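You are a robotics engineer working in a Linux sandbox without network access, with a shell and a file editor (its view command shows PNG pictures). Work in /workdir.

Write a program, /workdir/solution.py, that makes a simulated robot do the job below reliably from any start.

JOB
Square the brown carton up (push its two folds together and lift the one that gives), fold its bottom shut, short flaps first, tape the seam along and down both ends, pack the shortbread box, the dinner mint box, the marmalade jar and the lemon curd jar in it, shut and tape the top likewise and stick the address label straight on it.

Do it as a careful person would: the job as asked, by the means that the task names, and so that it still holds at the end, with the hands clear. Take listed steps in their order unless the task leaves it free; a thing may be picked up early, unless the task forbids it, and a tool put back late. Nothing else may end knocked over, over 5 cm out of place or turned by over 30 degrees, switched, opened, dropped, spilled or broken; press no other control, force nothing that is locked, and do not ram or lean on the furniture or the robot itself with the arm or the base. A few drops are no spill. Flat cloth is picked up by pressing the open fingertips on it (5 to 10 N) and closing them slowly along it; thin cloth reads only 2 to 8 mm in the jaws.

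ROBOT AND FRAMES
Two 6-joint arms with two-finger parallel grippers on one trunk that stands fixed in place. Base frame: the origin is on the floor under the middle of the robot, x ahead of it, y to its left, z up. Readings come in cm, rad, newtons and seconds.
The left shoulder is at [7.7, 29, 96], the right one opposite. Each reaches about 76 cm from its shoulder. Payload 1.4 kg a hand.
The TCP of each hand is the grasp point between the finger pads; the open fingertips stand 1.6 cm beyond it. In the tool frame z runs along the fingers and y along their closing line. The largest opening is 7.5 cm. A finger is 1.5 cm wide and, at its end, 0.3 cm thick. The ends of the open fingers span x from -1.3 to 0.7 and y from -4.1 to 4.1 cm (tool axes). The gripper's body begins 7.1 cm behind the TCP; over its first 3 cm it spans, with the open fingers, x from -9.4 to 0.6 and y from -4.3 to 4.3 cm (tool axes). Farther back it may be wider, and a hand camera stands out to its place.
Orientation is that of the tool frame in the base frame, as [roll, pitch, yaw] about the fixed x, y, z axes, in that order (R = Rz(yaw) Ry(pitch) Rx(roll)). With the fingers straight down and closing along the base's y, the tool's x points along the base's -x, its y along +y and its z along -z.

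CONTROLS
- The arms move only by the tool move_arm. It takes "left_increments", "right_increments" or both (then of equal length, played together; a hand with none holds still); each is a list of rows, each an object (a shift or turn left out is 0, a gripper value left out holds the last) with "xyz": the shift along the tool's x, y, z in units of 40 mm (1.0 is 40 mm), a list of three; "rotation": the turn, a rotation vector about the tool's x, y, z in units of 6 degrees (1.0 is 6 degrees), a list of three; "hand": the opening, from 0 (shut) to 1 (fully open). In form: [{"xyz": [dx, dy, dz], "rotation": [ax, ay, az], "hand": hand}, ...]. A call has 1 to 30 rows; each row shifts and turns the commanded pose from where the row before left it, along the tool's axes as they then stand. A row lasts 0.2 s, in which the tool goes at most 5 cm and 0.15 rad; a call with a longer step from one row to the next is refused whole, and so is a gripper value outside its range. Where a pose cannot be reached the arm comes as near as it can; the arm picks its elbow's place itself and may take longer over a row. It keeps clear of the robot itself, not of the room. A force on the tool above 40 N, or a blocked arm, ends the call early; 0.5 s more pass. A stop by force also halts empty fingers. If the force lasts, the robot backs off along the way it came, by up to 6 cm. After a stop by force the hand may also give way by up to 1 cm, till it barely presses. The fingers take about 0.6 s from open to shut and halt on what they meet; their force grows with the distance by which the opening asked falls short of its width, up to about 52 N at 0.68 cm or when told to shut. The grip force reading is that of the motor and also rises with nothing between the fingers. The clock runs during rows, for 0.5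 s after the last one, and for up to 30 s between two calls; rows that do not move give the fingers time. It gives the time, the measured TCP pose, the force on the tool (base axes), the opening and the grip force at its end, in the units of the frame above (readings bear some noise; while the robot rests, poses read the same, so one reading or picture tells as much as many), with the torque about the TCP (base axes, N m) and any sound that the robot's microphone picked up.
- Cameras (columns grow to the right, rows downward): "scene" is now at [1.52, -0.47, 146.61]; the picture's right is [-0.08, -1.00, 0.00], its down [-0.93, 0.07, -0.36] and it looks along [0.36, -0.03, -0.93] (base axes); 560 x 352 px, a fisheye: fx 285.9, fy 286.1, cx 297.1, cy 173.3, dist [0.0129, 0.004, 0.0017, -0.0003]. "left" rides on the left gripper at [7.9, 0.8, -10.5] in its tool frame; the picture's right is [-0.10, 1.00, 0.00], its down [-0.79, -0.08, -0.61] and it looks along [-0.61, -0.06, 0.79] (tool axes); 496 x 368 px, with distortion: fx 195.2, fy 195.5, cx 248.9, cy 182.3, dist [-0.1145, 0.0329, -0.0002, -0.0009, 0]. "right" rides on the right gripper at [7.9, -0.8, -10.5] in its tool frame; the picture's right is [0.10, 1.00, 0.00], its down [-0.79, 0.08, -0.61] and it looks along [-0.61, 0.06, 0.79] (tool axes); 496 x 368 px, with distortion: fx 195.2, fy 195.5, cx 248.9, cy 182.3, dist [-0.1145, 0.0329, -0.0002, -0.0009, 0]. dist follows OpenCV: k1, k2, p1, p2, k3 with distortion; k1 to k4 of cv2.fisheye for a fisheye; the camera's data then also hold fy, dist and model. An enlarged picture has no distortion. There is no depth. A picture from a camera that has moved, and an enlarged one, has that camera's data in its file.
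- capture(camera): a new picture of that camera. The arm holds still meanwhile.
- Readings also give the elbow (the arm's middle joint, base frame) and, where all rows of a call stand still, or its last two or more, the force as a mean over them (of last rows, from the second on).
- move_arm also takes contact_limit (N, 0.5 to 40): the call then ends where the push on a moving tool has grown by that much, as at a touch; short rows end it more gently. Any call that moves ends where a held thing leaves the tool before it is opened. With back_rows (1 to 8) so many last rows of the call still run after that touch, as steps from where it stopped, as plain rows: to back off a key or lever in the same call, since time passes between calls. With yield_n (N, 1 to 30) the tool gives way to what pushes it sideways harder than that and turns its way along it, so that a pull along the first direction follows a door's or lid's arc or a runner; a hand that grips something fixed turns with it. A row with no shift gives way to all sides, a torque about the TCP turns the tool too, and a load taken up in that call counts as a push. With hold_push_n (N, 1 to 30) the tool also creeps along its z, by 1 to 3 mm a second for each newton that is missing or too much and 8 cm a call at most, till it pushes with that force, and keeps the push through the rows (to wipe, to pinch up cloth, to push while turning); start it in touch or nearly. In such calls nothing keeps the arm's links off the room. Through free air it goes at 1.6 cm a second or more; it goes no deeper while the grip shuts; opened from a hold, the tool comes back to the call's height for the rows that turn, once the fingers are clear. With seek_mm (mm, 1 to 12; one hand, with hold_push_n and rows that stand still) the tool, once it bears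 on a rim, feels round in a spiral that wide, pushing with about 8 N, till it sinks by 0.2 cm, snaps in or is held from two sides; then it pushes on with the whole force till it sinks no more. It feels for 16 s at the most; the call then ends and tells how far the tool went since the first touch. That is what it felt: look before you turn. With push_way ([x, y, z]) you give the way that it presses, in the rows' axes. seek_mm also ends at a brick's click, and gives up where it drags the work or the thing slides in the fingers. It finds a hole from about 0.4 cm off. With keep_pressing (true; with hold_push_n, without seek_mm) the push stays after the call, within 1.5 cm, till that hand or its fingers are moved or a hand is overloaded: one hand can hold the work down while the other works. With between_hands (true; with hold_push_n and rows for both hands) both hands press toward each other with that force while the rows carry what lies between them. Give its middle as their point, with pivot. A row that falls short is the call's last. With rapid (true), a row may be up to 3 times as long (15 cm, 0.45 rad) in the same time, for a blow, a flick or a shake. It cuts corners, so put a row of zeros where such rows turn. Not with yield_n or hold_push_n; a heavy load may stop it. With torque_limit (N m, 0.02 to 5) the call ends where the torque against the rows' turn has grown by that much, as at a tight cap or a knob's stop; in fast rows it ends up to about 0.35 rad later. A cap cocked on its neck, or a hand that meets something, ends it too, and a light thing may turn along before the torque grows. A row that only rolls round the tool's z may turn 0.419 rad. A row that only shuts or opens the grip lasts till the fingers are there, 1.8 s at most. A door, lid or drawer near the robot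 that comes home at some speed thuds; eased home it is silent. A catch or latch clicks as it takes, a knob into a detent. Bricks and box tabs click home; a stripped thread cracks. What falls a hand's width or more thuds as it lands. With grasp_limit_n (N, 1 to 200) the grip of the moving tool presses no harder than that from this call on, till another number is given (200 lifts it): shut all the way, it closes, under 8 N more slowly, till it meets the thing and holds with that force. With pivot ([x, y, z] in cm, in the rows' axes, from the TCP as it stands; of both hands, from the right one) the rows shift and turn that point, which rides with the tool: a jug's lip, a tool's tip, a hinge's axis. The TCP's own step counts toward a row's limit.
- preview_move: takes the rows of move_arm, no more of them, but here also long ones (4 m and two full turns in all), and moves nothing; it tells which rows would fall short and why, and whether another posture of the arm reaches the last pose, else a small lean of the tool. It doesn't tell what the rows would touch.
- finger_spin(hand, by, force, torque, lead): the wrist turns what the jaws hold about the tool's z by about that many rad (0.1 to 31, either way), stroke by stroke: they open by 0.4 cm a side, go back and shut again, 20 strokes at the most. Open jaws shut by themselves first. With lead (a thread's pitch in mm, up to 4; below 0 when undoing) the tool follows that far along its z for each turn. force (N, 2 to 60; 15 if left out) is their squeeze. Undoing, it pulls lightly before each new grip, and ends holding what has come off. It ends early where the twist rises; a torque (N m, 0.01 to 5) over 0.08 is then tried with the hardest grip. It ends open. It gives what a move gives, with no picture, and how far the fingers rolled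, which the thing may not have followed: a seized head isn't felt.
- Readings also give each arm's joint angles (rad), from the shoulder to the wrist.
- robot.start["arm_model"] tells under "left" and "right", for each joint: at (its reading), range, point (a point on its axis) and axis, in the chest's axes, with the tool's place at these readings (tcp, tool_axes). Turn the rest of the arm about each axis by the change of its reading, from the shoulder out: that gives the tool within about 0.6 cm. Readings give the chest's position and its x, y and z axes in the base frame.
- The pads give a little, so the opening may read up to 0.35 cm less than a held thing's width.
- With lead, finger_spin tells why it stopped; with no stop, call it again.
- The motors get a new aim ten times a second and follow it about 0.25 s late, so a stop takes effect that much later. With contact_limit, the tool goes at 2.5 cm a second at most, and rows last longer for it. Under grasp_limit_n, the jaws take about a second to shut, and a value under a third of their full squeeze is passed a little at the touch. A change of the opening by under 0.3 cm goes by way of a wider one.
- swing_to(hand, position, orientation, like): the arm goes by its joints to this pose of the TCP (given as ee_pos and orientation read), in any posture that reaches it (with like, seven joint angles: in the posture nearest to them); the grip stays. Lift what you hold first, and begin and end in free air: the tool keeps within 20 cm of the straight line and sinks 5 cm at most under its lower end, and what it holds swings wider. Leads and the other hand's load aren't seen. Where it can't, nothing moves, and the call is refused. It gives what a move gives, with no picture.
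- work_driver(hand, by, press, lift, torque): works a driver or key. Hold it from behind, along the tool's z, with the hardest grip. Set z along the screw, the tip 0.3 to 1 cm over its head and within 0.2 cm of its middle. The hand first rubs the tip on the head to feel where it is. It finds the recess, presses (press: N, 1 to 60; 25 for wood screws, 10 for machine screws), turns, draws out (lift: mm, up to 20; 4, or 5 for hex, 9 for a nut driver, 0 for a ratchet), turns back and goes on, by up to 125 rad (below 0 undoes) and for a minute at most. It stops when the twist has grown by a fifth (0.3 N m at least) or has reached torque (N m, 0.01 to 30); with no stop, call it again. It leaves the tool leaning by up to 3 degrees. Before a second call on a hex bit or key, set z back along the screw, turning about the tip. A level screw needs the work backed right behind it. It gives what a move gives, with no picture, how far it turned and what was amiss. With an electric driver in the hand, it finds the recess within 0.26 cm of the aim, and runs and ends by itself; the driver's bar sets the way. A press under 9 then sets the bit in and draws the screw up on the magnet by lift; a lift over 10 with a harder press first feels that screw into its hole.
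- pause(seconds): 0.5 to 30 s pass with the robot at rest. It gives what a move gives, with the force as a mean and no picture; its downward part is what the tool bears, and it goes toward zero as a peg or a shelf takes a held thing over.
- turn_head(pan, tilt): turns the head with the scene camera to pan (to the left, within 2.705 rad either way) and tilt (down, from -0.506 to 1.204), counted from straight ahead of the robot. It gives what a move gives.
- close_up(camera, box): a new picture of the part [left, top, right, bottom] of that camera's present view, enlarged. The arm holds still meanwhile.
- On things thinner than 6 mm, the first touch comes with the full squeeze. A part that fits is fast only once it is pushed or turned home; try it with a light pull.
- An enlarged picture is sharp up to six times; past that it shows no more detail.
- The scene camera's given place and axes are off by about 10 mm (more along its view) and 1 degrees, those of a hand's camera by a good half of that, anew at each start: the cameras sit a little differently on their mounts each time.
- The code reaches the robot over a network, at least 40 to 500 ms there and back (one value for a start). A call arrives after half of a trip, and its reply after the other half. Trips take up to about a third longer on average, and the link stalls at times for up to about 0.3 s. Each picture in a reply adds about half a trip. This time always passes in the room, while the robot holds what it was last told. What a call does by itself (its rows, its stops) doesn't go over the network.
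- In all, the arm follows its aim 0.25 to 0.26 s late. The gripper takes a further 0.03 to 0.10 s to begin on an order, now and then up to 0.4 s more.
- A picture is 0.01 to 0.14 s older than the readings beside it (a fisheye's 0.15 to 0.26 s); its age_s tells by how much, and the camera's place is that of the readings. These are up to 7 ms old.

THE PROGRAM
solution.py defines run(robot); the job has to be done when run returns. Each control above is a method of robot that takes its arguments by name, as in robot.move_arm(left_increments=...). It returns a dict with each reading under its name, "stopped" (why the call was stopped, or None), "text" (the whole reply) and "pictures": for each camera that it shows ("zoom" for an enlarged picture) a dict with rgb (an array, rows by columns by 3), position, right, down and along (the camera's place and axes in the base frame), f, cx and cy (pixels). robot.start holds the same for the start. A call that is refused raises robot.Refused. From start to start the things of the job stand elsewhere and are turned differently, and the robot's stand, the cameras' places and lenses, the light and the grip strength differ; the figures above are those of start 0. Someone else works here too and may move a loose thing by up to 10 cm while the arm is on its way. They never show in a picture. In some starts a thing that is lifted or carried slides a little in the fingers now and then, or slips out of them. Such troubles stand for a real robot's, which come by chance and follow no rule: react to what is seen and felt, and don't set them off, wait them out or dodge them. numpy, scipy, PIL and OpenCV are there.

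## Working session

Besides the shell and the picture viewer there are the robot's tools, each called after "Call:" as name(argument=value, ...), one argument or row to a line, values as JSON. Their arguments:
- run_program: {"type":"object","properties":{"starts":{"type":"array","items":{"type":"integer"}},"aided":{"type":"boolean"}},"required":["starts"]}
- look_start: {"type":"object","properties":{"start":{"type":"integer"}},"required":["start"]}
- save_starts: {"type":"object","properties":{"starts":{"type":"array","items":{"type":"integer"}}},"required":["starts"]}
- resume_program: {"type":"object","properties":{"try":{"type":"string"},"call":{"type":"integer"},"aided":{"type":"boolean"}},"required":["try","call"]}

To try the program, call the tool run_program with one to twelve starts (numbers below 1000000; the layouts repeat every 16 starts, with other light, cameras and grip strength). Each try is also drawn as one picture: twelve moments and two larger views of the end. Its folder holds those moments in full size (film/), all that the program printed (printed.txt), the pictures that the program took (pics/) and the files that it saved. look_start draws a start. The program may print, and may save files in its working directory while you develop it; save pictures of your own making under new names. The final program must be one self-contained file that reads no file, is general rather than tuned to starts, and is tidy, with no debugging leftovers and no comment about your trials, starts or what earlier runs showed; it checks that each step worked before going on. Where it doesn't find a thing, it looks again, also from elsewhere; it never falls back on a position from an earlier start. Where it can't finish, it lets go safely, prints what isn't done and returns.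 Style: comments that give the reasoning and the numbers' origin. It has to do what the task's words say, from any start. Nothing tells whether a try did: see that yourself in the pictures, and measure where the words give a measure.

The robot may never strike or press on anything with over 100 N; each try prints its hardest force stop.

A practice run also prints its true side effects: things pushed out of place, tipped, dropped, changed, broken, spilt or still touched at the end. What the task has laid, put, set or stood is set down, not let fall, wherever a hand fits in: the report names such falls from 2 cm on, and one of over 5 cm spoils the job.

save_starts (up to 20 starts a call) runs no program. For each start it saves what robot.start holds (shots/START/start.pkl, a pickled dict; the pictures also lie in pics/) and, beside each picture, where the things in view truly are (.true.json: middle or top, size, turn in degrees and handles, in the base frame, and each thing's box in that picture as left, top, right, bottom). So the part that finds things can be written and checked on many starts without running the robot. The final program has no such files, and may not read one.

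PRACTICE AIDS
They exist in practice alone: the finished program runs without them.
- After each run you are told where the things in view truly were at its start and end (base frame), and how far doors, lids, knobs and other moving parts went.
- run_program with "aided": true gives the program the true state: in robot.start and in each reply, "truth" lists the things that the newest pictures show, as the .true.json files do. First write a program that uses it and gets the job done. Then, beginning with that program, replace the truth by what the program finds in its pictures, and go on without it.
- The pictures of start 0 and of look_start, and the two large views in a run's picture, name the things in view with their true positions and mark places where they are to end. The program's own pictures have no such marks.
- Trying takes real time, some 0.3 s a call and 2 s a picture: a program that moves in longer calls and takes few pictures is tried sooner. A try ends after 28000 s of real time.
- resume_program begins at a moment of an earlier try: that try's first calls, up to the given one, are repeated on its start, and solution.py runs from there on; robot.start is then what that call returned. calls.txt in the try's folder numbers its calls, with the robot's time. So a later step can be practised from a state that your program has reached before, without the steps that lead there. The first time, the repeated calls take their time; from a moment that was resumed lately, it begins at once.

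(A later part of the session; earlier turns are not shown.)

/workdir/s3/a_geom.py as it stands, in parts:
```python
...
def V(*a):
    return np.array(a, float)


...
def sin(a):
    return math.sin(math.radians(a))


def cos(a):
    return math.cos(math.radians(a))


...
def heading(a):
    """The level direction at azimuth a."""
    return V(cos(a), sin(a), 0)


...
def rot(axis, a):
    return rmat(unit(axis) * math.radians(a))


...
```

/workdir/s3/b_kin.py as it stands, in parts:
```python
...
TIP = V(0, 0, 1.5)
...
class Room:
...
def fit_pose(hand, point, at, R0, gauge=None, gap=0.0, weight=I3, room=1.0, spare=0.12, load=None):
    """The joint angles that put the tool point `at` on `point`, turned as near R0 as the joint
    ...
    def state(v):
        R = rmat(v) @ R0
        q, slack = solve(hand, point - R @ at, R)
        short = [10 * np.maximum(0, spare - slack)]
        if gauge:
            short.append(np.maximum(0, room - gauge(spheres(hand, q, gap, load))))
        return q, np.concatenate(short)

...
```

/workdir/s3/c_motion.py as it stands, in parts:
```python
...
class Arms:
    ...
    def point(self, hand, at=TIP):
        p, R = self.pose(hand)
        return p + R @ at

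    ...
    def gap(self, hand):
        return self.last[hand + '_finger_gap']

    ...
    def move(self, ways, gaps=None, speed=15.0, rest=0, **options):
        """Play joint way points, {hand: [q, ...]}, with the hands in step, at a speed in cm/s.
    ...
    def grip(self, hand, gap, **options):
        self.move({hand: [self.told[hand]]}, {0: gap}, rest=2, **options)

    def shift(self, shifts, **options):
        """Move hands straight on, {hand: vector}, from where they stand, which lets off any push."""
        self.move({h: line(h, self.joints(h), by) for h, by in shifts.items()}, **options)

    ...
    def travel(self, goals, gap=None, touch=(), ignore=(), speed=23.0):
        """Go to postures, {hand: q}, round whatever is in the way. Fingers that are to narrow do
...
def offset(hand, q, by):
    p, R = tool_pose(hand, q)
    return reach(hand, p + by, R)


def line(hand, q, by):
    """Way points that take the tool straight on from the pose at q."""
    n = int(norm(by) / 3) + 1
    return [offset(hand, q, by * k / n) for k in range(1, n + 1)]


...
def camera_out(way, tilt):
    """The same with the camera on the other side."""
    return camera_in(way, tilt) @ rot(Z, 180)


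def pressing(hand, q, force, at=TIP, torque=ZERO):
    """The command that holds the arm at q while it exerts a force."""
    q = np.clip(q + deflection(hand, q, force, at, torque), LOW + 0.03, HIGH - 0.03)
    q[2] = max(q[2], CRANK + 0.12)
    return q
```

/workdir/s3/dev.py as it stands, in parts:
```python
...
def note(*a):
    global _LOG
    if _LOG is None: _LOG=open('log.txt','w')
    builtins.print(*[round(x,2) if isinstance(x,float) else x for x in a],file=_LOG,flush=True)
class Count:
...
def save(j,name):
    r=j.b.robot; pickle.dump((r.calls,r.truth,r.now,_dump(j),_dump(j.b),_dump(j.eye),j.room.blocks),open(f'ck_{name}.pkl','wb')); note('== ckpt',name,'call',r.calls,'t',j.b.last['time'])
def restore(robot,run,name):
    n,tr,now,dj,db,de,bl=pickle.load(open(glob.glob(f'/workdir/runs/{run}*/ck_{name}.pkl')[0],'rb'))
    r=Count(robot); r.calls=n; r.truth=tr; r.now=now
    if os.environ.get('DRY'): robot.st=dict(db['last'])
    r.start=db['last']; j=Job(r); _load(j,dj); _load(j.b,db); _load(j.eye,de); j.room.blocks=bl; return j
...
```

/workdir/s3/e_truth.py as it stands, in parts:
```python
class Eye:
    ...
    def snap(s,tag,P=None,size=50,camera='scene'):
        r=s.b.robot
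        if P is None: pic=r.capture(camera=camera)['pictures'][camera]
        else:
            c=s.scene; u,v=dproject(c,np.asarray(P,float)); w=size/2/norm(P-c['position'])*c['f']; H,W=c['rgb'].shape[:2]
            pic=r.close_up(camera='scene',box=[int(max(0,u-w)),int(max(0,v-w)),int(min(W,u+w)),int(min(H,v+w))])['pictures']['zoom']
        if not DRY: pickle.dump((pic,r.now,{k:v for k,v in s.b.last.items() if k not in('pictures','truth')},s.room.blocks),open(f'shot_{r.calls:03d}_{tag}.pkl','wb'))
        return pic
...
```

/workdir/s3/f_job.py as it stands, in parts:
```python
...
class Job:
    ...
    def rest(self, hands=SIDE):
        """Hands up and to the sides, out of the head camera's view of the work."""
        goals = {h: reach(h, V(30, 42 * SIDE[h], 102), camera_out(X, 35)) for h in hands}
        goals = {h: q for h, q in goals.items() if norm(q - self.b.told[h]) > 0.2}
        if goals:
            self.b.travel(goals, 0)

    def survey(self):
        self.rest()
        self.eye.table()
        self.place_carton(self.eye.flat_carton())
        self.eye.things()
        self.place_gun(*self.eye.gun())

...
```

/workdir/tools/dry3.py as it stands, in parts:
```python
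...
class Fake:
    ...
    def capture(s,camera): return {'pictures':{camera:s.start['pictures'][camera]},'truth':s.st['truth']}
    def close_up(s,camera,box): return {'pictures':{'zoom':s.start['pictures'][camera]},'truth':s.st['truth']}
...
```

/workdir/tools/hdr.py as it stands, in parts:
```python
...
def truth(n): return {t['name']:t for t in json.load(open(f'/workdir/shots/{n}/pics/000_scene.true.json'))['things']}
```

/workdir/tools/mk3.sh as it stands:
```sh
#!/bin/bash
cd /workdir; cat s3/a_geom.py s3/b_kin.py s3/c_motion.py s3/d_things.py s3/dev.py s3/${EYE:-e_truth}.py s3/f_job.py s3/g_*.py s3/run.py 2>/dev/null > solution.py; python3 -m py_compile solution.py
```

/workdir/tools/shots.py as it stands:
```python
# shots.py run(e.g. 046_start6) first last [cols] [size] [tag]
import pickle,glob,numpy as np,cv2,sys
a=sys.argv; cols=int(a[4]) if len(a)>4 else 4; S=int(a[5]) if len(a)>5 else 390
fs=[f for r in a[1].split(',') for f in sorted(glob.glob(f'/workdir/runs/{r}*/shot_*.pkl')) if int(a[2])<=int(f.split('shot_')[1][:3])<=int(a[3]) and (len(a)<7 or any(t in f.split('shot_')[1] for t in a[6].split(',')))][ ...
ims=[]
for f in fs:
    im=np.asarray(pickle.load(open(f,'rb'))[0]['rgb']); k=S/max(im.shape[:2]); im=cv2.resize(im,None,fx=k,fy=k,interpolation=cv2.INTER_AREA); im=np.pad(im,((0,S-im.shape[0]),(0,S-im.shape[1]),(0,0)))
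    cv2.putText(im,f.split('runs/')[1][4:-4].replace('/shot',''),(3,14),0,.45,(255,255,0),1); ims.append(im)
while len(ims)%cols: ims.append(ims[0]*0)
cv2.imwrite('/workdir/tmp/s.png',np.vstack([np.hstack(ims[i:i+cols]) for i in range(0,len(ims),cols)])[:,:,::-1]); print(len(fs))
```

Call:
run_program(
  starts=[3],
  aided=true,
)

```text
start 3: the program ran to its end; ended at 15 s after 16 calls; force stops 0; side effects: none; picture: runs/055_start3/film.png
truly, at the start (base frame, cm): shortbread box middle [39.6, 16.0, 75.8], turned 178.0 degrees; brown carton inside top [39.2, -6.7, 82.8], turned -98.0 degrees; dinner mint box middle [63.6, 9.5, 75.5], turned 110.0 degrees; marmalade jar middle [58.4, 21.0, 77.0], turned 179.0 degrees; lemon curd jar middle [40.1, 25.6, 77.0], turned 11.0 degrees; address label middle [67.1, -29.1, 81.5], turned -84.0 degrees; brown carton front bottom flap middle [34.4, -6.0, 74.2], turned to 0.0 degrees (shut 90.0, open 0.0); brown carton left bottom flap middle [35.3, -2.6, 74.9], turned to 0.0 degrees (shut 90.0, open 0.0); brown carton back bottom flap middle [31.9, -22.8, 75.2], turned to 0.0 degrees (shut 90.0, open 0.0); brown carton left wall middle [44.2, -3.9, 74.9], turned to 2.0 degrees (shut 90.0, open 0.0); brown carton back wall middle [41.1, -24.2, 75.2], turned to 178.0 degrees (shut 90.0, open 0.0); brown carton front top flap middle [52.9, -8.8, 74.2], turned to 0.0 degrees (shut 90.0, open 0.0); brown carton left top flap middle [53.1, -5.2, 74.9], turned to 0.0 degrees (shut 90.0, open 0.0); brown carton back top flap middle [50.4, -25.6, 75.2], turned to 0.0 degrees (shut 90.0, open 0.0); microwave timer dial middle [53.0, 41.7, 100.7], turned to 0.0 degrees (shut 0.0, open 300.0); microwave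 power dial middle [53.0, 41.7, 110.4], turned to 180.0 degrees (shut 0.0, open 180.0)
truly, at the end (base frame, cm): shortbread box middle [39.6, 16.0, 75.8], turned 178.0 degrees; brown carton inside top [39.2, -6.7, 82.8], turned -98.0 degrees; dinner mint box middle [63.6, 9.5, 75.5], turned 110.0 degrees; marmalade jar middle [58.4, 21.0, 77.0], turned 179.0 degrees; lemon curd jar middle [40.1, 25.6, 77.0], turned 11.0 degrees; address label middle [67.1, -29.1, 81.5], turned -84.0 degrees; brown carton back top flap middle [50.4, -25.6, 75.2], turned to 0.0 degrees (shut 90.0, open 0.0); label feeder middle [69.6, -28.9, 77.7], turned -84.0 degrees; brown carton back wall middle [41.1, -24.2, 75.2], turned to 178.0 degrees (shut 90.0, open 0.0); brown carton front top flap middle [52.9, -8.8, 74.2], turned to 0.0 degrees (shut 90.0, open 0.0); brown carton left top flap middle [53.1, -5.2, 74.9], turned to 0.0 degrees (shut 90.0, open 0.0); microwave timer dial middle [53.0, 41.7, 100.7], turned to 0.0 degrees (shut 0.0, open 300.0); red tape gun middle [53.4, -45.7, 76.9], turned 5.0 degrees; microwave power dial middle [53.0, 41.7, 110.4], turned to 180.0 degrees (shut 0.0, open 180.0); brown carton left wall middle [44.2, -3.9, 74.9], turned to 2.0 degrees (shut 90.0, open 0.0); brown carton back bottom flap middle [31.9, -22.8, 75.2], turned to 0.0 degrees (shut 90.0, open 0.0)
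truly, parts that move: brown carton front bottom flap turns from 90 (shut) to 0 (open) degrees: 0 at the start, 0 to 0 on the way, 0 at the end; brown carton left bottom flap turns from 90 (shut) to 0 (open) degrees: 0 at the start, 0 to 0 on the way, 0 at the end; brown carton back bottom flap turns from 90 (shut) to 0 (open) degrees: 0 at the start, 0 to 0 on the way, 0 at the end; brown carton left wall turns from 90 (shut) to 0 (open) degrees: 2 at the start, 2 to 2 on the way, 2 at the end; brown carton back wall turns from 90 (shut) to 0 (open) degrees: 178 at the start, 178 to 178 on the way, 178 at the end; brown carton front top flap turns from 90 (shut) to 0 (open) degrees: 0 at the start, 0 to 0 on the way, 0 at the end; brown carton left top flap turns from 90 (shut) to 0 (open) degrees: 0 at the start, 0 to 0 on the way, 0 at the end; brown carton back top flap turns from 90 (shut) to 0 (open) degrees: 0 at the start, 0 to 0 on the way, 0 at the end
```

```bash
cd /workdir; python3 tools/shots.py 055_start3 0 99 4 400 lab
```

```text
7
```

View /workdir/tmp/s.png

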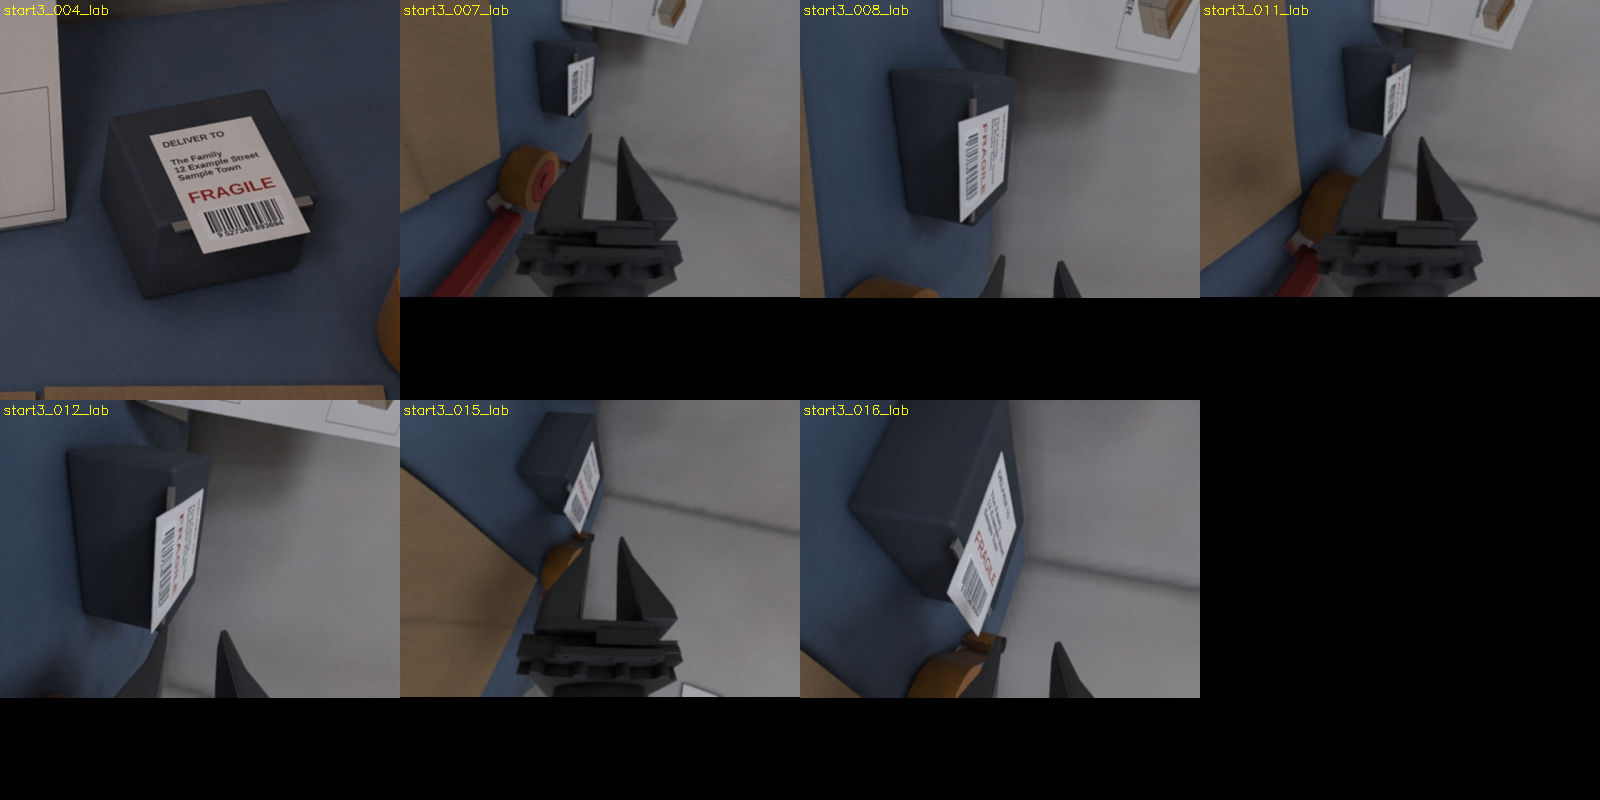

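```bash
cd /workdir; cat > s3/run.py <<'E'
def zoom(j,hand,L,w=90):
    b=j.b; p=b.robot.capture(camera=hand)['pictures'][hand]
    dd=L-p['position']; u=p['cx']+p['f']*(dd@p['right'])/(dd@p['along']); v=p['cy']+p['f']*(dd@p['down'])/(dd@p['along'])
    z=b.robot.close_up(camera=hand,box=[int(max(0,u-w)),int(max(0,v-w)),int(min(496,u+w)),int(min(368,v+w))])['pictures']['zoom']
    pickle.dump((z,b.robot.now,{},{}),open(f'shot_{b.robot.calls:03d}_lab.pkl','wb')); t=b.robot.now.get('address label',{}); note(b.point('right'),b.gap('right'),{k:t[k] for k in t if k!='name'})
def run(robot):
    j=Job(Count(robot)); j.survey(); b=j.b; t=b.robot.truth['address label']; L=V(*t['centre']); a=heading(t['yaw']+90)
    j.eye.snap('lab',V(83,-2,85),40)
    R=camera_out(a,72)@rot(Z,90); E=L-a*4.3
    q=fit_pose('right',E,TIP,R)[0]
    b.travel({'right':offset('right',q,-a*4)},2.5); zoom(j,'right',E)
    b.move({'right':line('right',b.told['right'],a*4)},speed=5); zoom(j,'right',E)
    b.grip('right',0); zoom(j,'right',E)
    for d in (V(0,0,2)-a,V(0,0,5)-a*1.5,V(0,0,9)-a*4,V(0,0,12)-a*12):
        b.move({'right':[offset('right',q,d)]},speed=5); zoom(j,'right',b.point('right')+a*4,110)
    j.eye.snap('lab',b.point('right')+a*3,30)
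    P=b.point('right')
    for tilt in (45,10):
        b.move({'right':[fit_pose('right',P+Z*3,TIP,camera_out(a,tilt)@rot(Z,90))[0]]},speed=10,rest=3); zoom(j,'right',b.point('right',TIP*3),110)
    save(j,'held')
E
tools/mk3.sh; python3 tools/dry3.py 3
```

```text
dry ok 23 s 11 calls
```

Call:
run_program(
  starts=[3],
  aided=true,
)

```text
start 3: the program ran to its end; ended at 28 s after 32 calls; force stops 0; side effects: none; picture: runs/056_start3/film.png
truly, at the start (base frame, cm): shortbread box middle [39.6, 16.0, 75.8], turned 178.0 degrees; brown carton inside top [39.2, -6.7, 82.8], turned -98.0 degrees; dinner mint box middle [63.6, 9.5, 75.5], turned 110.0 degrees; marmalade jar middle [58.4, 21.0, 77.0], turned 179.0 degrees; lemon curd jar middle [40.1, 25.6, 77.0], turned 11.0 degrees; address label middle [67.1, -29.1, 81.5], turned -84.0 degrees; brown carton front bottom flap middle [34.4, -6.0, 74.2], turned to 0.0 degrees (shut 90.0, open 0.0); brown carton left bottom flap middle [35.3, -2.6, 74.9], turned to 0.0 degrees (shut 90.0, open 0.0); brown carton back bottom flap middle [31.9, -22.8, 75.2], turned to 0.0 degrees (shut 90.0, open 0.0); brown carton left wall middle [44.2, -3.9, 74.9], turned to 2.0 degrees (shut 90.0, open 0.0); brown carton back wall middle [41.1, -24.2, 75.2], turned to 178.0 degrees (shut 90.0, open 0.0); brown carton front top flap middle [52.9, -8.8, 74.2], turned to 0.0 degrees (shut 90.0, open 0.0); brown carton left top flap middle [53.1, -5.2, 74.9], turned to 0.0 degrees (shut 90.0, open 0.0); brown carton back top flap middle [50.4, -25.6, 75.2], turned to 0.0 degrees (shut 90.0, open 0.0); microwave timer dial middle [53.0, 41.7, 100.7], turned to 0.0 degrees (shut 0.0, open 300.0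); microwave power dial middle [53.0, 41.7, 110.4], turned to 180.0 degrees (shut 0.0, open 180.0)
truly, at the end (base frame, cm): shortbread box middle [39.6, 16.0, 75.8], turned 178.0 degrees; brown carton inside top [39.2, -6.7, 82.8], turned -98.0 degrees; dinner mint box middle [63.6, 9.5, 75.5], turned 110.0 degrees; marmalade jar middle [58.4, 21.0, 77.0], turned 179.0 degrees; lemon curd jar middle [40.1, 25.6, 77.0], turned 11.0 degrees; address label middle [67.1, -29.1, 81.5], turned -84.0 degrees; microwave timer dial middle [53.0, 41.7, 100.7], turned to 0.0 degrees (shut 0.0, open 300.0); brown carton back top flap middle [50.4, -25.6, 75.2], turned to 0.0 degrees (shut 90.0, open 0.0); microwave power dial middle [53.0, 41.7, 110.4], turned to 180.0 degrees (shut 0.0, open 180.0); brown carton back wall middle [41.1, -24.2, 75.2], turned to 178.0 degrees (shut 90.0, open 0.0); red tape gun middle [53.4, -45.7, 76.9], turned 5.0 degrees; label feeder middle [69.6, -28.9, 77.7], turned -84.0 degrees; brown carton back bottom flap middle [31.9, -22.8, 75.2], turned to 0.0 degrees (shut 90.0, open 0.0); brown carton front top flap middle [52.9, -8.8, 74.2], turned to 0.0 degrees (shut 90.0, open 0.0); microwave door middle [55.8, 64.6, 105.1], turned to 0.0 degrees (shut 0.0, open 100.0); brown carton left top flap middle [53.1, -5.2, 74.9], turned to 0.0 degrees (shut 90.0, open 0.0)
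truly, parts that move: brown carton front bottom flap turns from 90 (shut) to 0 (open) degrees: 0 at the start, 0 to 0 on the way, 0 at the end; brown carton left bottom flap turns from 90 (shut) to 0 (open) degrees: 0 at the start, 0 to 0 on the way, 0 at the end; brown carton back bottom flap turns from 90 (shut) to 0 (open) degrees: 0 at the start, 0 to 0 on the way, 0 at the end; brown carton left wall turns from 90 (shut) to 0 (open) degrees: 2 at the start, 2 to 2 on the way, 2 at the end; brown carton back wall turns from 90 (shut) to 0 (open) degrees: 178 at the start, 178 to 178 on the way, 178 at the end; brown carton front top flap turns from 90 (shut) to 0 (open) degrees: 0 at the start, 0 to 0 on the way, 0 at the end; brown carton left top flap turns from 90 (shut) to 0 (open) degrees: 0 at the start, 0 to 0 on the way, 0 at the end; brown carton back top flap turns from 90 (shut) to 0 (open) degrees: 0 at the start, 0 to 0 on the way, 0 at the end
```

```bash
cd /workdir; python3 tools/shots.py 056_start3 0 99 4 380 lab; cat runs/056*/log.txt | cut -c1-200
```

```text
11
[ 58.8 -30.   81.7] 2.5 {'centre': [67.1, -29.1, 81.5], 'size': [7.6, 11.4, 0.0], 'yaw': -84.0, 'tilt': 0, 'foot_top_z': [81.4, 81.6]}
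[ 62.8 -29.6  81.7] 2.5 {'centre': [67.1, -29.1, 81.5], 'size': [7.6, 11.4, 0.0], 'yaw': -84.0, 'tilt': 0, 'foot_top_z': [81.4, 81.6]}
[ 62.8 -29.6  81.8] 0.0 {'centre': [67.1, -29.1, 81.5], 'size': [7.6, 11.4, 0.0], 'yaw': -84.0, 'tilt': 0, 'foot_top_z': [81.4, 81.6]}
[ 61.9 -29.7  83.4] 0.0 {'centre': [67.1, -29.1, 81.5], 'size': [7.6, 11.4, 0.0], 'yaw': -84.0, 'tilt': 0, 'foot_top_z': [81.4, 81.6]}
[ 61.4 -29.7  86.3] 0.0 {'centre': [67.1, -29.1, 81.5], 'size': [7.6, 11.4, 0.0], 'yaw': -84.0, 'tilt': 0, 'foot_top_z': [81.4, 81.6]}
[ 58.9 -30.   90.4] 0.0 {'centre': [67.1, -29.1, 81.5], 'size': [7.6, 11.4, 0.0], 'yaw': -84.0, 'tilt': 0, 'foot_top_z': [81.4, 81.6]}
[ 51.1 -30.8  93.5] 0.0 {'centre': [67.1, -29.1, 81.5], 'size': [7.6, 11.4, 0.0], 'yaw': -84.0, 'tilt': 0, 'foot_top_z': [81.4, 81.6]}
[ 51.  -30.9  96.1] 0.0 {'centre': [67.1, -29.1, 81.5], 'size': [7.6, 11.4, 0.0], 'yaw': -84.0, 'tilt': 0, 'foot_top_z': [81.4, 81.6]}
[ 51.  -30.9  96.7] 0.0 {'centre': [67.1, -29.1, 81.5], 'size': [7.6, 11.4, 0.0], 'yaw': -84.0, 'tilt': 0, 'foot_top_z': [81.4, 81.6]}
== ckpt held call 32 t 27.4
```

View /workdir/tmp/s.png

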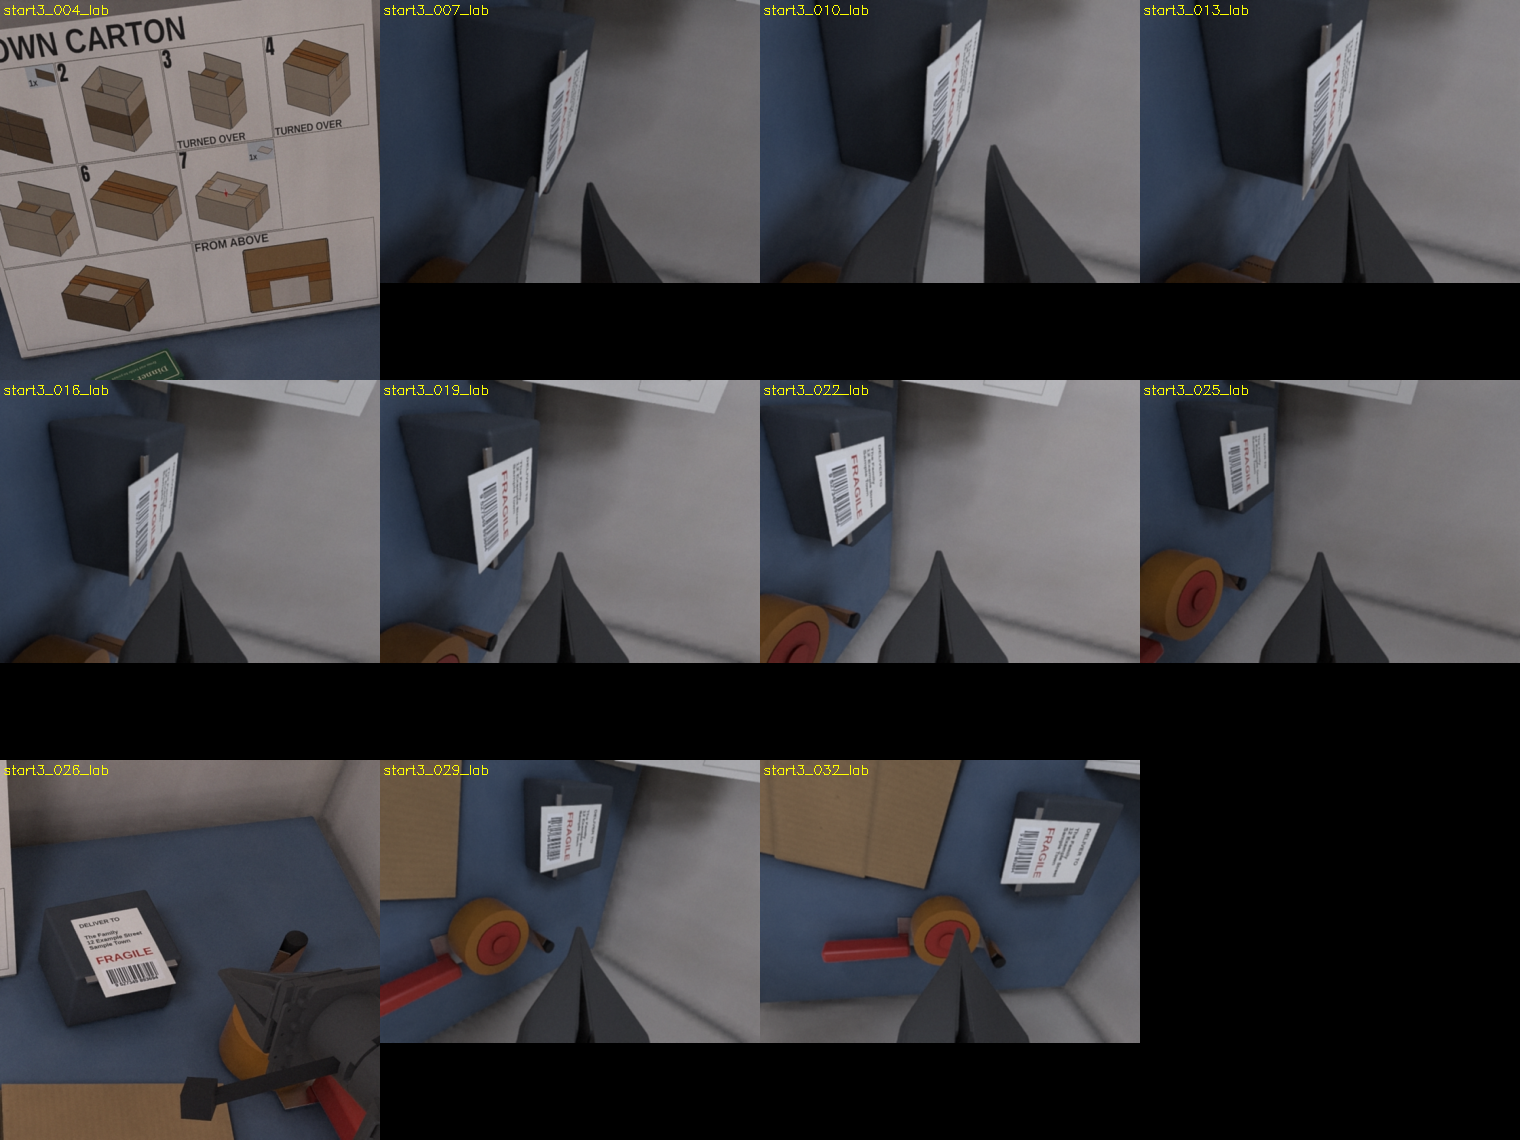

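```bash
cd /workdir; sed -i 's/E=L-a\*4.3/E=L-a*4.1-Z*.8/; s/,2\.5); zoom/,4.5); zoom/; /V(83,-2,85)/d' s3/run.py; tools/mk3.sh
```

```text
(no output)
```

Call:
run_program(
  starts=[3],
  aided=true,
)

```text
start 3: the program ran to its end; ended at 30 s after 31 calls; force stops 0; side effects: gift label is still touched; picture: runs/057_start3/film.png
truly, at the start (base frame, cm): shortbread box middle [39.6, 16.0, 75.8], turned 178.0 degrees; brown carton inside top [39.2, -6.7, 82.8], turned -98.0 degrees; dinner mint box middle [63.6, 9.5, 75.5], turned 110.0 degrees; marmalade jar middle [58.4, 21.0, 77.0], turned 179.0 degrees; lemon curd jar middle [40.1, 25.6, 77.0], turned 11.0 degrees; address label middle [67.1, -29.1, 81.5], turned -84.0 degrees; brown carton front bottom flap middle [34.4, -6.0, 74.2], turned to 0.0 degrees (shut 90.0, open 0.0); brown carton left bottom flap middle [35.3, -2.6, 74.9], turned to 0.0 degrees (shut 90.0, open 0.0); brown carton back bottom flap middle [31.9, -22.8, 75.2], turned to 0.0 degrees (shut 90.0, open 0.0); brown carton left wall middle [44.2, -3.9, 74.9], turned to 2.0 degrees (shut 90.0, open 0.0); brown carton back wall middle [41.1, -24.2, 75.2], turned to 178.0 degrees (shut 90.0, open 0.0); brown carton front top flap middle [52.9, -8.8, 74.2], turned to 0.0 degrees (shut 90.0, open 0.0); brown carton left top flap middle [53.1, -5.2, 74.9], turned to 0.0 degrees (shut 90.0, open 0.0); brown carton back top flap middle [50.4, -25.6, 75.2], turned to 0.0 degrees (shut 90.0, open 0.0); microwave timer dial middle [53.0, 41.7, 100.7], turned to 0.0 degrees (shut 0.0, open 300.0); microwave power dial middle [53.0, 41.7, 110.4], turned to 180.0 degrees (shut 0.0, open 180.0)
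truly, at the end (base frame, cm): shortbread box middle [39.6, 16.0, 75.8], turned 178.0 degrees; brown carton inside top [39.2, -6.7, 82.8], turned -98.0 degrees; dinner mint box middle [63.6, 9.5, 75.5], turned 110.0 degrees; marmalade jar middle [58.4, 21.0, 77.0], turned 179.0 degrees; lemon curd jar middle [40.1, 25.6, 77.0], turned 11.0 degrees; address label middle [52.3, -30.9, 90.8], turned -85.0 degrees; brown carton back top flap middle [50.4, -25.6, 75.2], turned to 0.0 degrees (shut 90.0, open 0.0); microwave timer dial middle [53.0, 41.7, 100.7], turned to 0.0 degrees (shut 0.0, open 300.0); microwave power dial middle [53.0, 41.7, 110.4], turned to 180.0 degrees (shut 0.0, open 180.0); brown carton back wall middle [41.1, -24.2, 75.2], turned to 178.0 degrees (shut 90.0, open 0.0); red tape gun middle [53.4, -45.7, 76.9], turned 5.0 degrees; label feeder middle [69.6, -28.9, 77.7], turned -84.0 degrees; brown carton back bottom flap middle [31.9, -22.8, 75.2], turned to 0.0 degrees (shut 90.0, open 0.0); brown carton front top flap middle [52.9, -8.8, 74.2], turned to 0.0 degrees (shut 90.0, open 0.0); microwave door middle [55.8, 64.6, 105.1], turned to 0.0 degrees (shut 0.0, open 100.0); brown carton left top flap middle [53.1, -5.2, 74.9], turned to 0.0 degrees (shut 90.0, open 0.0)
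truly, parts that move: brown carton front bottom flap turns from 90 (shut) to 0 (open) degrees: 0 at the start, 0 to 0 on the way, 0 at the end; brown carton left bottom flap turns from 90 (shut) to 0 (open) degrees: 0 at the start, 0 to 0 on the way, 0 at the end; brown carton back bottom flap turns from 90 (shut) to 0 (open) degrees: 0 at the start, 0 to 0 on the way, 0 at the end; brown carton left wall turns from 90 (shut) to 0 (open) degrees: 2 at the start, 2 to 2 on the way, 2 at the end; brown carton back wall turns from 90 (shut) to 0 (open) degrees: 178 at the start, 178 to 178 on the way, 178 at the end; brown carton front top flap turns from 90 (shut) to 0 (open) degrees: 0 at the start, 0 to 0 on the way, 0 at the end; brown carton left top flap turns from 90 (shut) to 0 (open) degrees: 0 at the start, 0 to 0 on the way, 0 at the end; brown carton back top flap turns from 90 (shut) to 0 (open) degrees: 0 at the start, 0 to 0 on the way, 0 at the end
```

```bash
cd /workdir; python3 tools/shots.py 057_start3 8 99 3 380 lab; cat runs/057*/log.txt | cut -c1-200
```

```text
9
[ 59.1 -30.   80.9] 4.55 {'centre': [67.1, -29.1, 81.5], 'size': [7.6, 11.4, 0.0], 'yaw': -84.0, 'tilt': 0, 'foot_top_z': [81.4, 81.6]}
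[ 62.9 -29.6  80.9] 4.55 {'centre': [67.1, -29.1, 81.5], 'size': [7.6, 11.4, 0.0], 'yaw': -84.0, 'tilt': 0, 'foot_top_z': [81.4, 81.6]}
[ 63.  -29.6  80.8] 0.0 {'centre': [67.1, -29.1, 82.0], 'size': [7.6, 11.4, 0.0], 'yaw': -84.0, 'tilt': 0, 'foot_top_z': [81.5, 82.6]}
[ 62.  -29.6  82.4] 0.0 {'centre': [66.1, -29.0, 82.8], 'size': [7.6, 11.4, 0.0], 'yaw': -84.0, 'tilt': 15, 'foot_top_z': [81.5, 84.2]}
[ 61.6 -29.5  85.5] 0.0 {'centre': [65.1, -29.0, 84.6], 'size': [7.6, 11.4, 0.0], 'yaw': -84.0, 'tilt': 31, 'foot_top_z': [82.1, 87.2]}
[ 59.2 -30.   89.6] 0.0 {'centre': [62.8, -29.3, 88.7], 'size': [7.6, 11.4, 0.0], 'yaw': -84.0, 'tilt': 30, 'foot_top_z': [86.2, 91.3]}
[ 51.3 -30.8  92.7] 0.0 {'centre': [54.8, -30.1, 91.7], 'size': [7.6, 11.4, 0.0], 'yaw': -84.0, 'tilt': 31, 'foot_top_z': [89.1, 94.3]}
[ 51.2 -30.7  95.2] 0.0 {'centre': [54.0, -30.6, 92.1], 'size': [7.6, 11.4, 0.0], 'yaw': -85.0, 'tilt': 53, 'foot_top_z': [87.6, 96.5]}
[ 51.2 -30.8  95.7] 0.0 {'centre': [52.3, -30.9, 90.8], 'size': [7.6, 11.4, 0.0], 'yaw': -85.0, 'tilt': 79, 'foot_top_z': [85.2, 96.4]}
== ckpt held call 31 t 29.2
```

View /workdir/tmp/s.png

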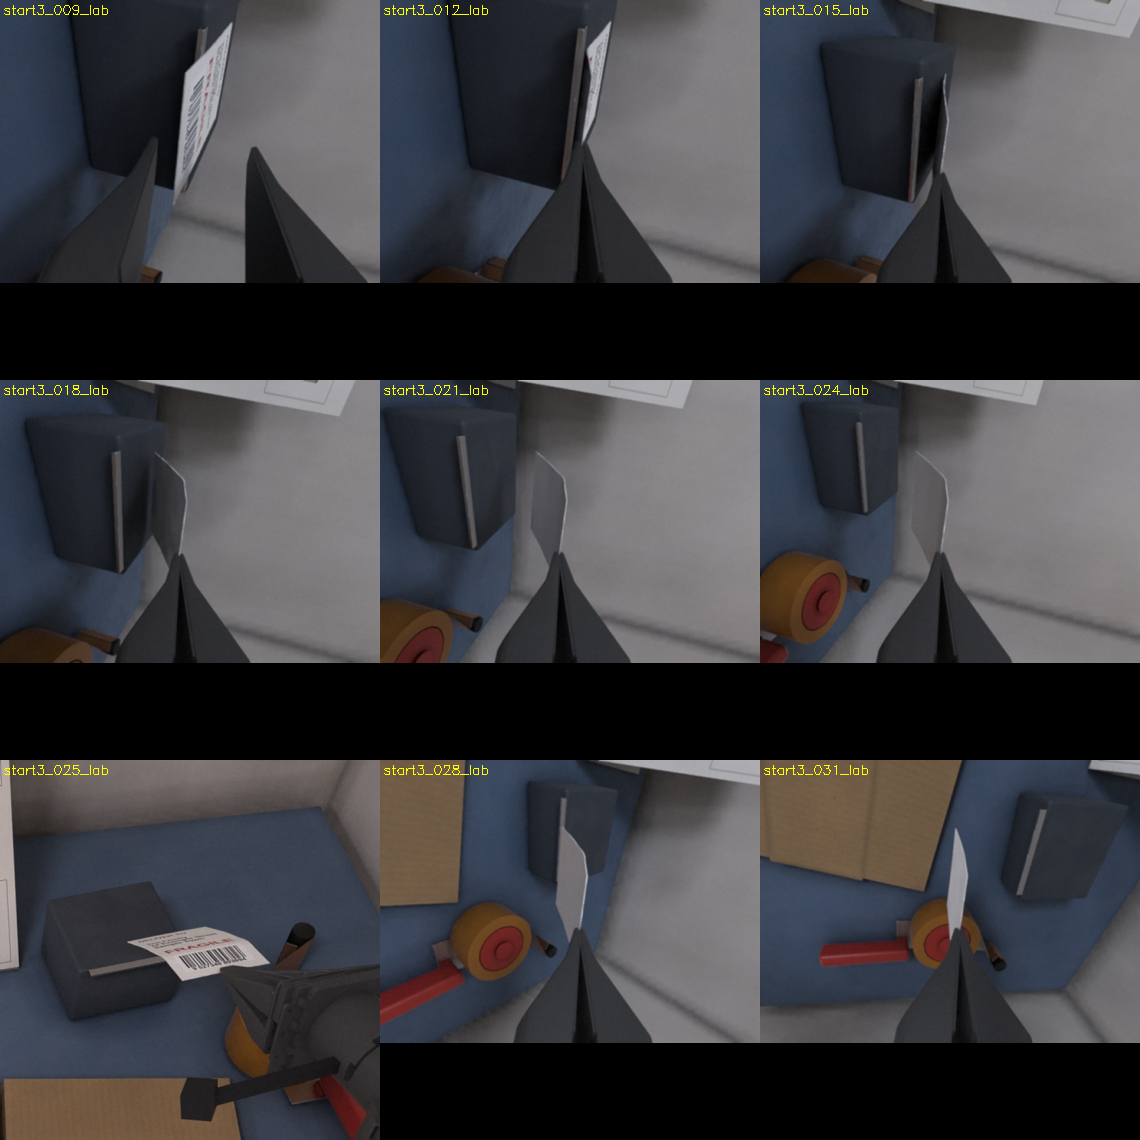

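```bash
cd /workdir; cat > s3/run.py <<'E'
def run(robot):
    j=restore(robot,'057_start3','held'); b=j.b; a=heading(122); M=V(41,-18,75.4)
    def see(tag):
        j.eye.snap('lab',M+Z*2,24); t=b.robot.now.get('address label',{}); note(tag,b.point('right')-M,b.point('left')-M,b.gap('right'),{k:t[k] for k in t if k not in('name','size')},state(b)[:30])
    def pose(el,tilt):
        q,s=fit_pose('right',M+a*5.7+(-a*cos(el)+Z*sin(el))*10.8+Z*.3,TIP,camera_out(a,tilt)@rot(Z,90)); return q
    b.travel({'right':offset('right',pose(58,40),Z*3)}); see('above')
    for el,tilt in ((58,40),(45,45),(30,50),(15,55),(6,55)):
        b.move({'right':[pose(el,tilt)]},speed=5); see(el)
    q=fit_pose('left',M+a*1.5,TIP,camera_out(-a,40))[0]
    b.travel({'left':offset('left',q,Z*4)},3); b.move({'left':[pressing('left',q,-Z*6)]},speed=5); see('press')
    b.grip('right',1.2); see('open')
    b.shift({'right':-a*2},speed=4); see('back')
    b.shift({'right':-a*4+Z*4},speed=6); see('away'); j.rest(['right'])
    b.move({'left':[pressing('left',offset('left',q,-a*k),-Z*6) for k in (2,4,6.5)]},speed=5); see('rub')
    b.shift({'left':Z*6}); j.rest(); see('end')
E
tools/mk3.sh; python3 tools/dry3.py 3
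```

```text
dry ok 36 s 15 calls
```

Call:
resume_program(
  try="057_start3",
  call=31,
  aided=true,
)

```text
start 3: the program ran to its end; ended at 68 s after 27 calls; force stops 0; side effects: none; picture: runs/058_start3/film.png
truly, at the start (base frame, cm): shortbread box middle [39.6, 16.0, 75.8], turned 178.0 degrees; brown carton inside top [39.2, -6.7, 82.8], turned -98.0 degrees; dinner mint box middle [63.6, 9.5, 75.5], turned 110.0 degrees; marmalade jar middle [58.4, 21.0, 77.0], turned 179.0 degrees; lemon curd jar middle [40.1, 25.6, 77.0], turned 11.0 degrees; address label middle [67.1, -29.1, 81.5], turned -84.0 degrees; brown carton front bottom flap middle [34.4, -6.0, 74.2], turned to 0.0 degrees (shut 90.0, open 0.0); brown carton left bottom flap middle [35.3, -2.6, 74.9], turned to 0.0 degrees (shut 90.0, open 0.0); brown carton back bottom flap middle [31.9, -22.8, 75.2], turned to 0.0 degrees (shut 90.0, open 0.0); brown carton left wall middle [44.2, -3.9, 74.9], turned to 2.0 degrees (shut 90.0, open 0.0); brown carton back wall middle [41.1, -24.2, 75.2], turned to 178.0 degrees (shut 90.0, open 0.0); brown carton front top flap middle [52.9, -8.8, 74.2], turned to 0.0 degrees (shut 90.0, open 0.0); brown carton left top flap middle [53.1, -5.2, 74.9], turned to 0.0 degrees (shut 90.0, open 0.0); brown carton back top flap middle [50.4, -25.6, 75.2], turned to 0.0 degrees (shut 90.0, open 0.0); microwave timer dial middle [53.0, 41.7, 100.7], turned to 0.0 degrees (shut 0.0, open 300.0); microwave power dial middle [53.0, 41.7, 110.4], turned to 180.0 degrees (shut 0.0, open 180.0)
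truly, at the end (base frame, cm): brown carton middle [45.0, -11.6, 74.2], turned -85.0 degrees; shortbread box middle [39.6, 16.0, 75.8], turned 178.0 degrees; brown carton inside top [40.6, -12.0, 82.8], turned -85.0 degrees; dinner mint box middle [63.6, 9.5, 75.5], turned 110.0 degrees; marmalade jar middle [58.4, 21.0, 77.0], turned 179.0 degrees; lemon curd jar middle [40.1, 25.6, 77.0], turned 11.0 degrees; address label middle [45.6, -22.4, 75.4], turned 39.0 degrees; microwave timer dial middle [53.0, 41.7, 100.7], turned to 0.0 degrees (shut 0.0, open 300.0); microwave power dial middle [53.0, 41.7, 110.4], turned to 180.0 degrees (shut 0.0, open 180.0); brown carton right bottom flap middle [38.0, -32.8, 74.5], turned to 0.0 degrees (shut 90.0, open 0.0); brown carton back bottom flap middle [37.2, -29.4, 75.1], turned to 0.2 degrees (shut 90.0, open 0.0); microwave door middle [55.8, 64.6, 105.1], turned to 0.0 degrees (shut 0.0, open 100.0); brown carton back wall middle [46.6, -28.5, 75.2], turned to 178.0 degrees (shut 90.0, open 0.0); red tape gun middle [53.5, -45.8, 76.9], turned 4.0 degrees; brown carton back top flap middle [55.9, -27.7, 75.2], turned to 0.1 degrees (shut 90.0, open 0.0); brown carton front bottom flap middle [35.7, -12.5, 74.2], turned to 0.1 degrees (shut 90.0, open 0.0)
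truly, parts that move: brown carton front bottom flap turns from 90 (shut) to 0 (open) degrees: 0 at the start, 0 to 0.1 on the way, 0.1 at the end; brown carton left bottom flap turns from 90 (shut) to 0 (open) degrees: 0 at the start, 0 to 0 on the way, 0 at the end; brown carton back bottom flap turns from 90 (shut) to 0 (open) degrees: 0 at the start, 0 to 0.2 on the way, 0.2 at the end; brown carton left wall turns from 90 (shut) to 0 (open) degrees: 2 at the start, 2 to 2 on the way, 2 at the end; brown carton back wall turns from 90 (shut) to 0 (open) degrees: 178 at the start, 178 to 178 on the way, 178 at the end; brown carton front top flap turns from 90 (shut) to 0 (open) degrees: 0 at the start, 0 to 0 on the way, 0 at the end; brown carton left top flap turns from 90 (shut) to 0 (open) degrees: 0 at the start, 0 to 0 on the way, 0 at the end; brown carton back top flap turns from 90 (shut) to 0 (open) degrees: 0 at the start, 0 to 0.1 on the way, 0.1 at the end
```

```bash
cd /workdir; python3 tools/shots.py 058_start3 8 99 4 330 lab; cat runs/058*/log.txt | cut -c1-200
```

```text
12
above [ 0.2 -0.1 12.6] [-10.1  60.   25.4] 0.0 {'centre': [40.0, -15.7, 82.9], 'yaw': 30.0, 'tilt': 61, 'foot_top_z': [77.8, 88.1]} | C[43.6, -7.4, 74.2] y-98.0 t
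58 [ 0.1 -0.1  9.8] [-10.1  60.   25.4] 0.0 {'centre': [39.6, -15.4, 80.3], 'yaw': 30.0, 'tilt': 56, 'foot_top_z': [75.3, 85.2]} | C[43.6, -7.4, 74.2] y-98.0 t
45 [ 0.9 -1.6  8.1] [-10.1  60.   25.4] 0.0 {'centre': [40.2, -16.0, 79.5], 'yaw': 29.0, 'tilt': 45, 'foot_top_z': [75.3, 83.6]} | C[43.6, -7.4, 74.2] y-98.0 t
30 [ 1.9 -3.1  5.9] [-10.1  60.   25.4] 0.0 {'centre': [40.8, -16.9, 78.4], 'yaw': 27.0, 'tilt': 30, 'foot_top_z': [75.3, 81.5]} | C[43.6, -7.4, 74.2] y-98.0 t
15 [ 2.4 -4.   3.2] [-10.1  60.   25.4] 0.0 {'centre': [41.2, -17.5, 77.1], 'yaw': 26.0, 'tilt': 9, 'foot_top_z': [75.3, 78.9]} | C[43.6, -7.4, 74.2] y-98.0 t
6 [ 2.6 -4.1  2.7] [-10.1  60.   25.4] 0.0 {'centre': [41.3, -17.5, 76.8], 'yaw': 25.0, 'tilt': 7, 'foot_top_z': [75.3, 78.3]} | C[43.6, -7.4, 74.2] y-99.0 t
press [ 2.6 -4.1  2.7] [-2.   2.7 -0.3] 0.0 {'centre': [41.3, -17.5, 76.8], 'yaw': 25.0, 'tilt': 7, 'foot_top_z': [75.3, 78.3]} | C[43.7, -7.4, 74.2] y-99.0 t
open [ 2.9 -4.2  2.3] [-1.9  2.6 -0.3] 1.2 {'centre': [41.6, -17.9, 76.3], 'yaw': 25.0, 'tilt': 0, 'foot_top_z': [75.3, 77.2]} | C[43.8, -7.5, 74.2] y-99.0 t
back [ 4.  -5.7  2.4] [-1.8  2.6 -0.3] 1.2 {'centre': [41.7, -18.1, 75.6], 'yaw': 25.0, 'tilt': 0, 'foot_top_z': [75.3, 75.9]} | C[43.8, -7.6, 74.2] y-99.0 t
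away [ 5.9 -8.9  6. ] [-1.8  2.5 -0.3] 1.2 {'centre': [41.7, -18.1, 75.6], 'yaw': 25.0, 'tilt': 0, 'foot_top_z': [75.3, 75.8]} | C[43.8, -7.6, 74.2] y-99.0 t
rub [-10.1 -23.8  25.3] [ 1.8 -3.1 -0.2] 0.0 {'centre': [45.6, -22.4, 75.6], 'yaw': 39.0, 'tilt': 0, 'foot_top_z': [75.3, 75.8]} | C[45.0, -11.6, 74.2] y-85.0 
end [-10.1 -23.8  25.3] [-9.9 60.1 25.4] 0.0 {'centre': [45.6, -22.4, 75.4], 'yaw': 39.0, 'tilt': 0, 'foot_top_z': [75.3, 75.4]} | C[45.0, -11.6, 74.2] y-85.0 
```

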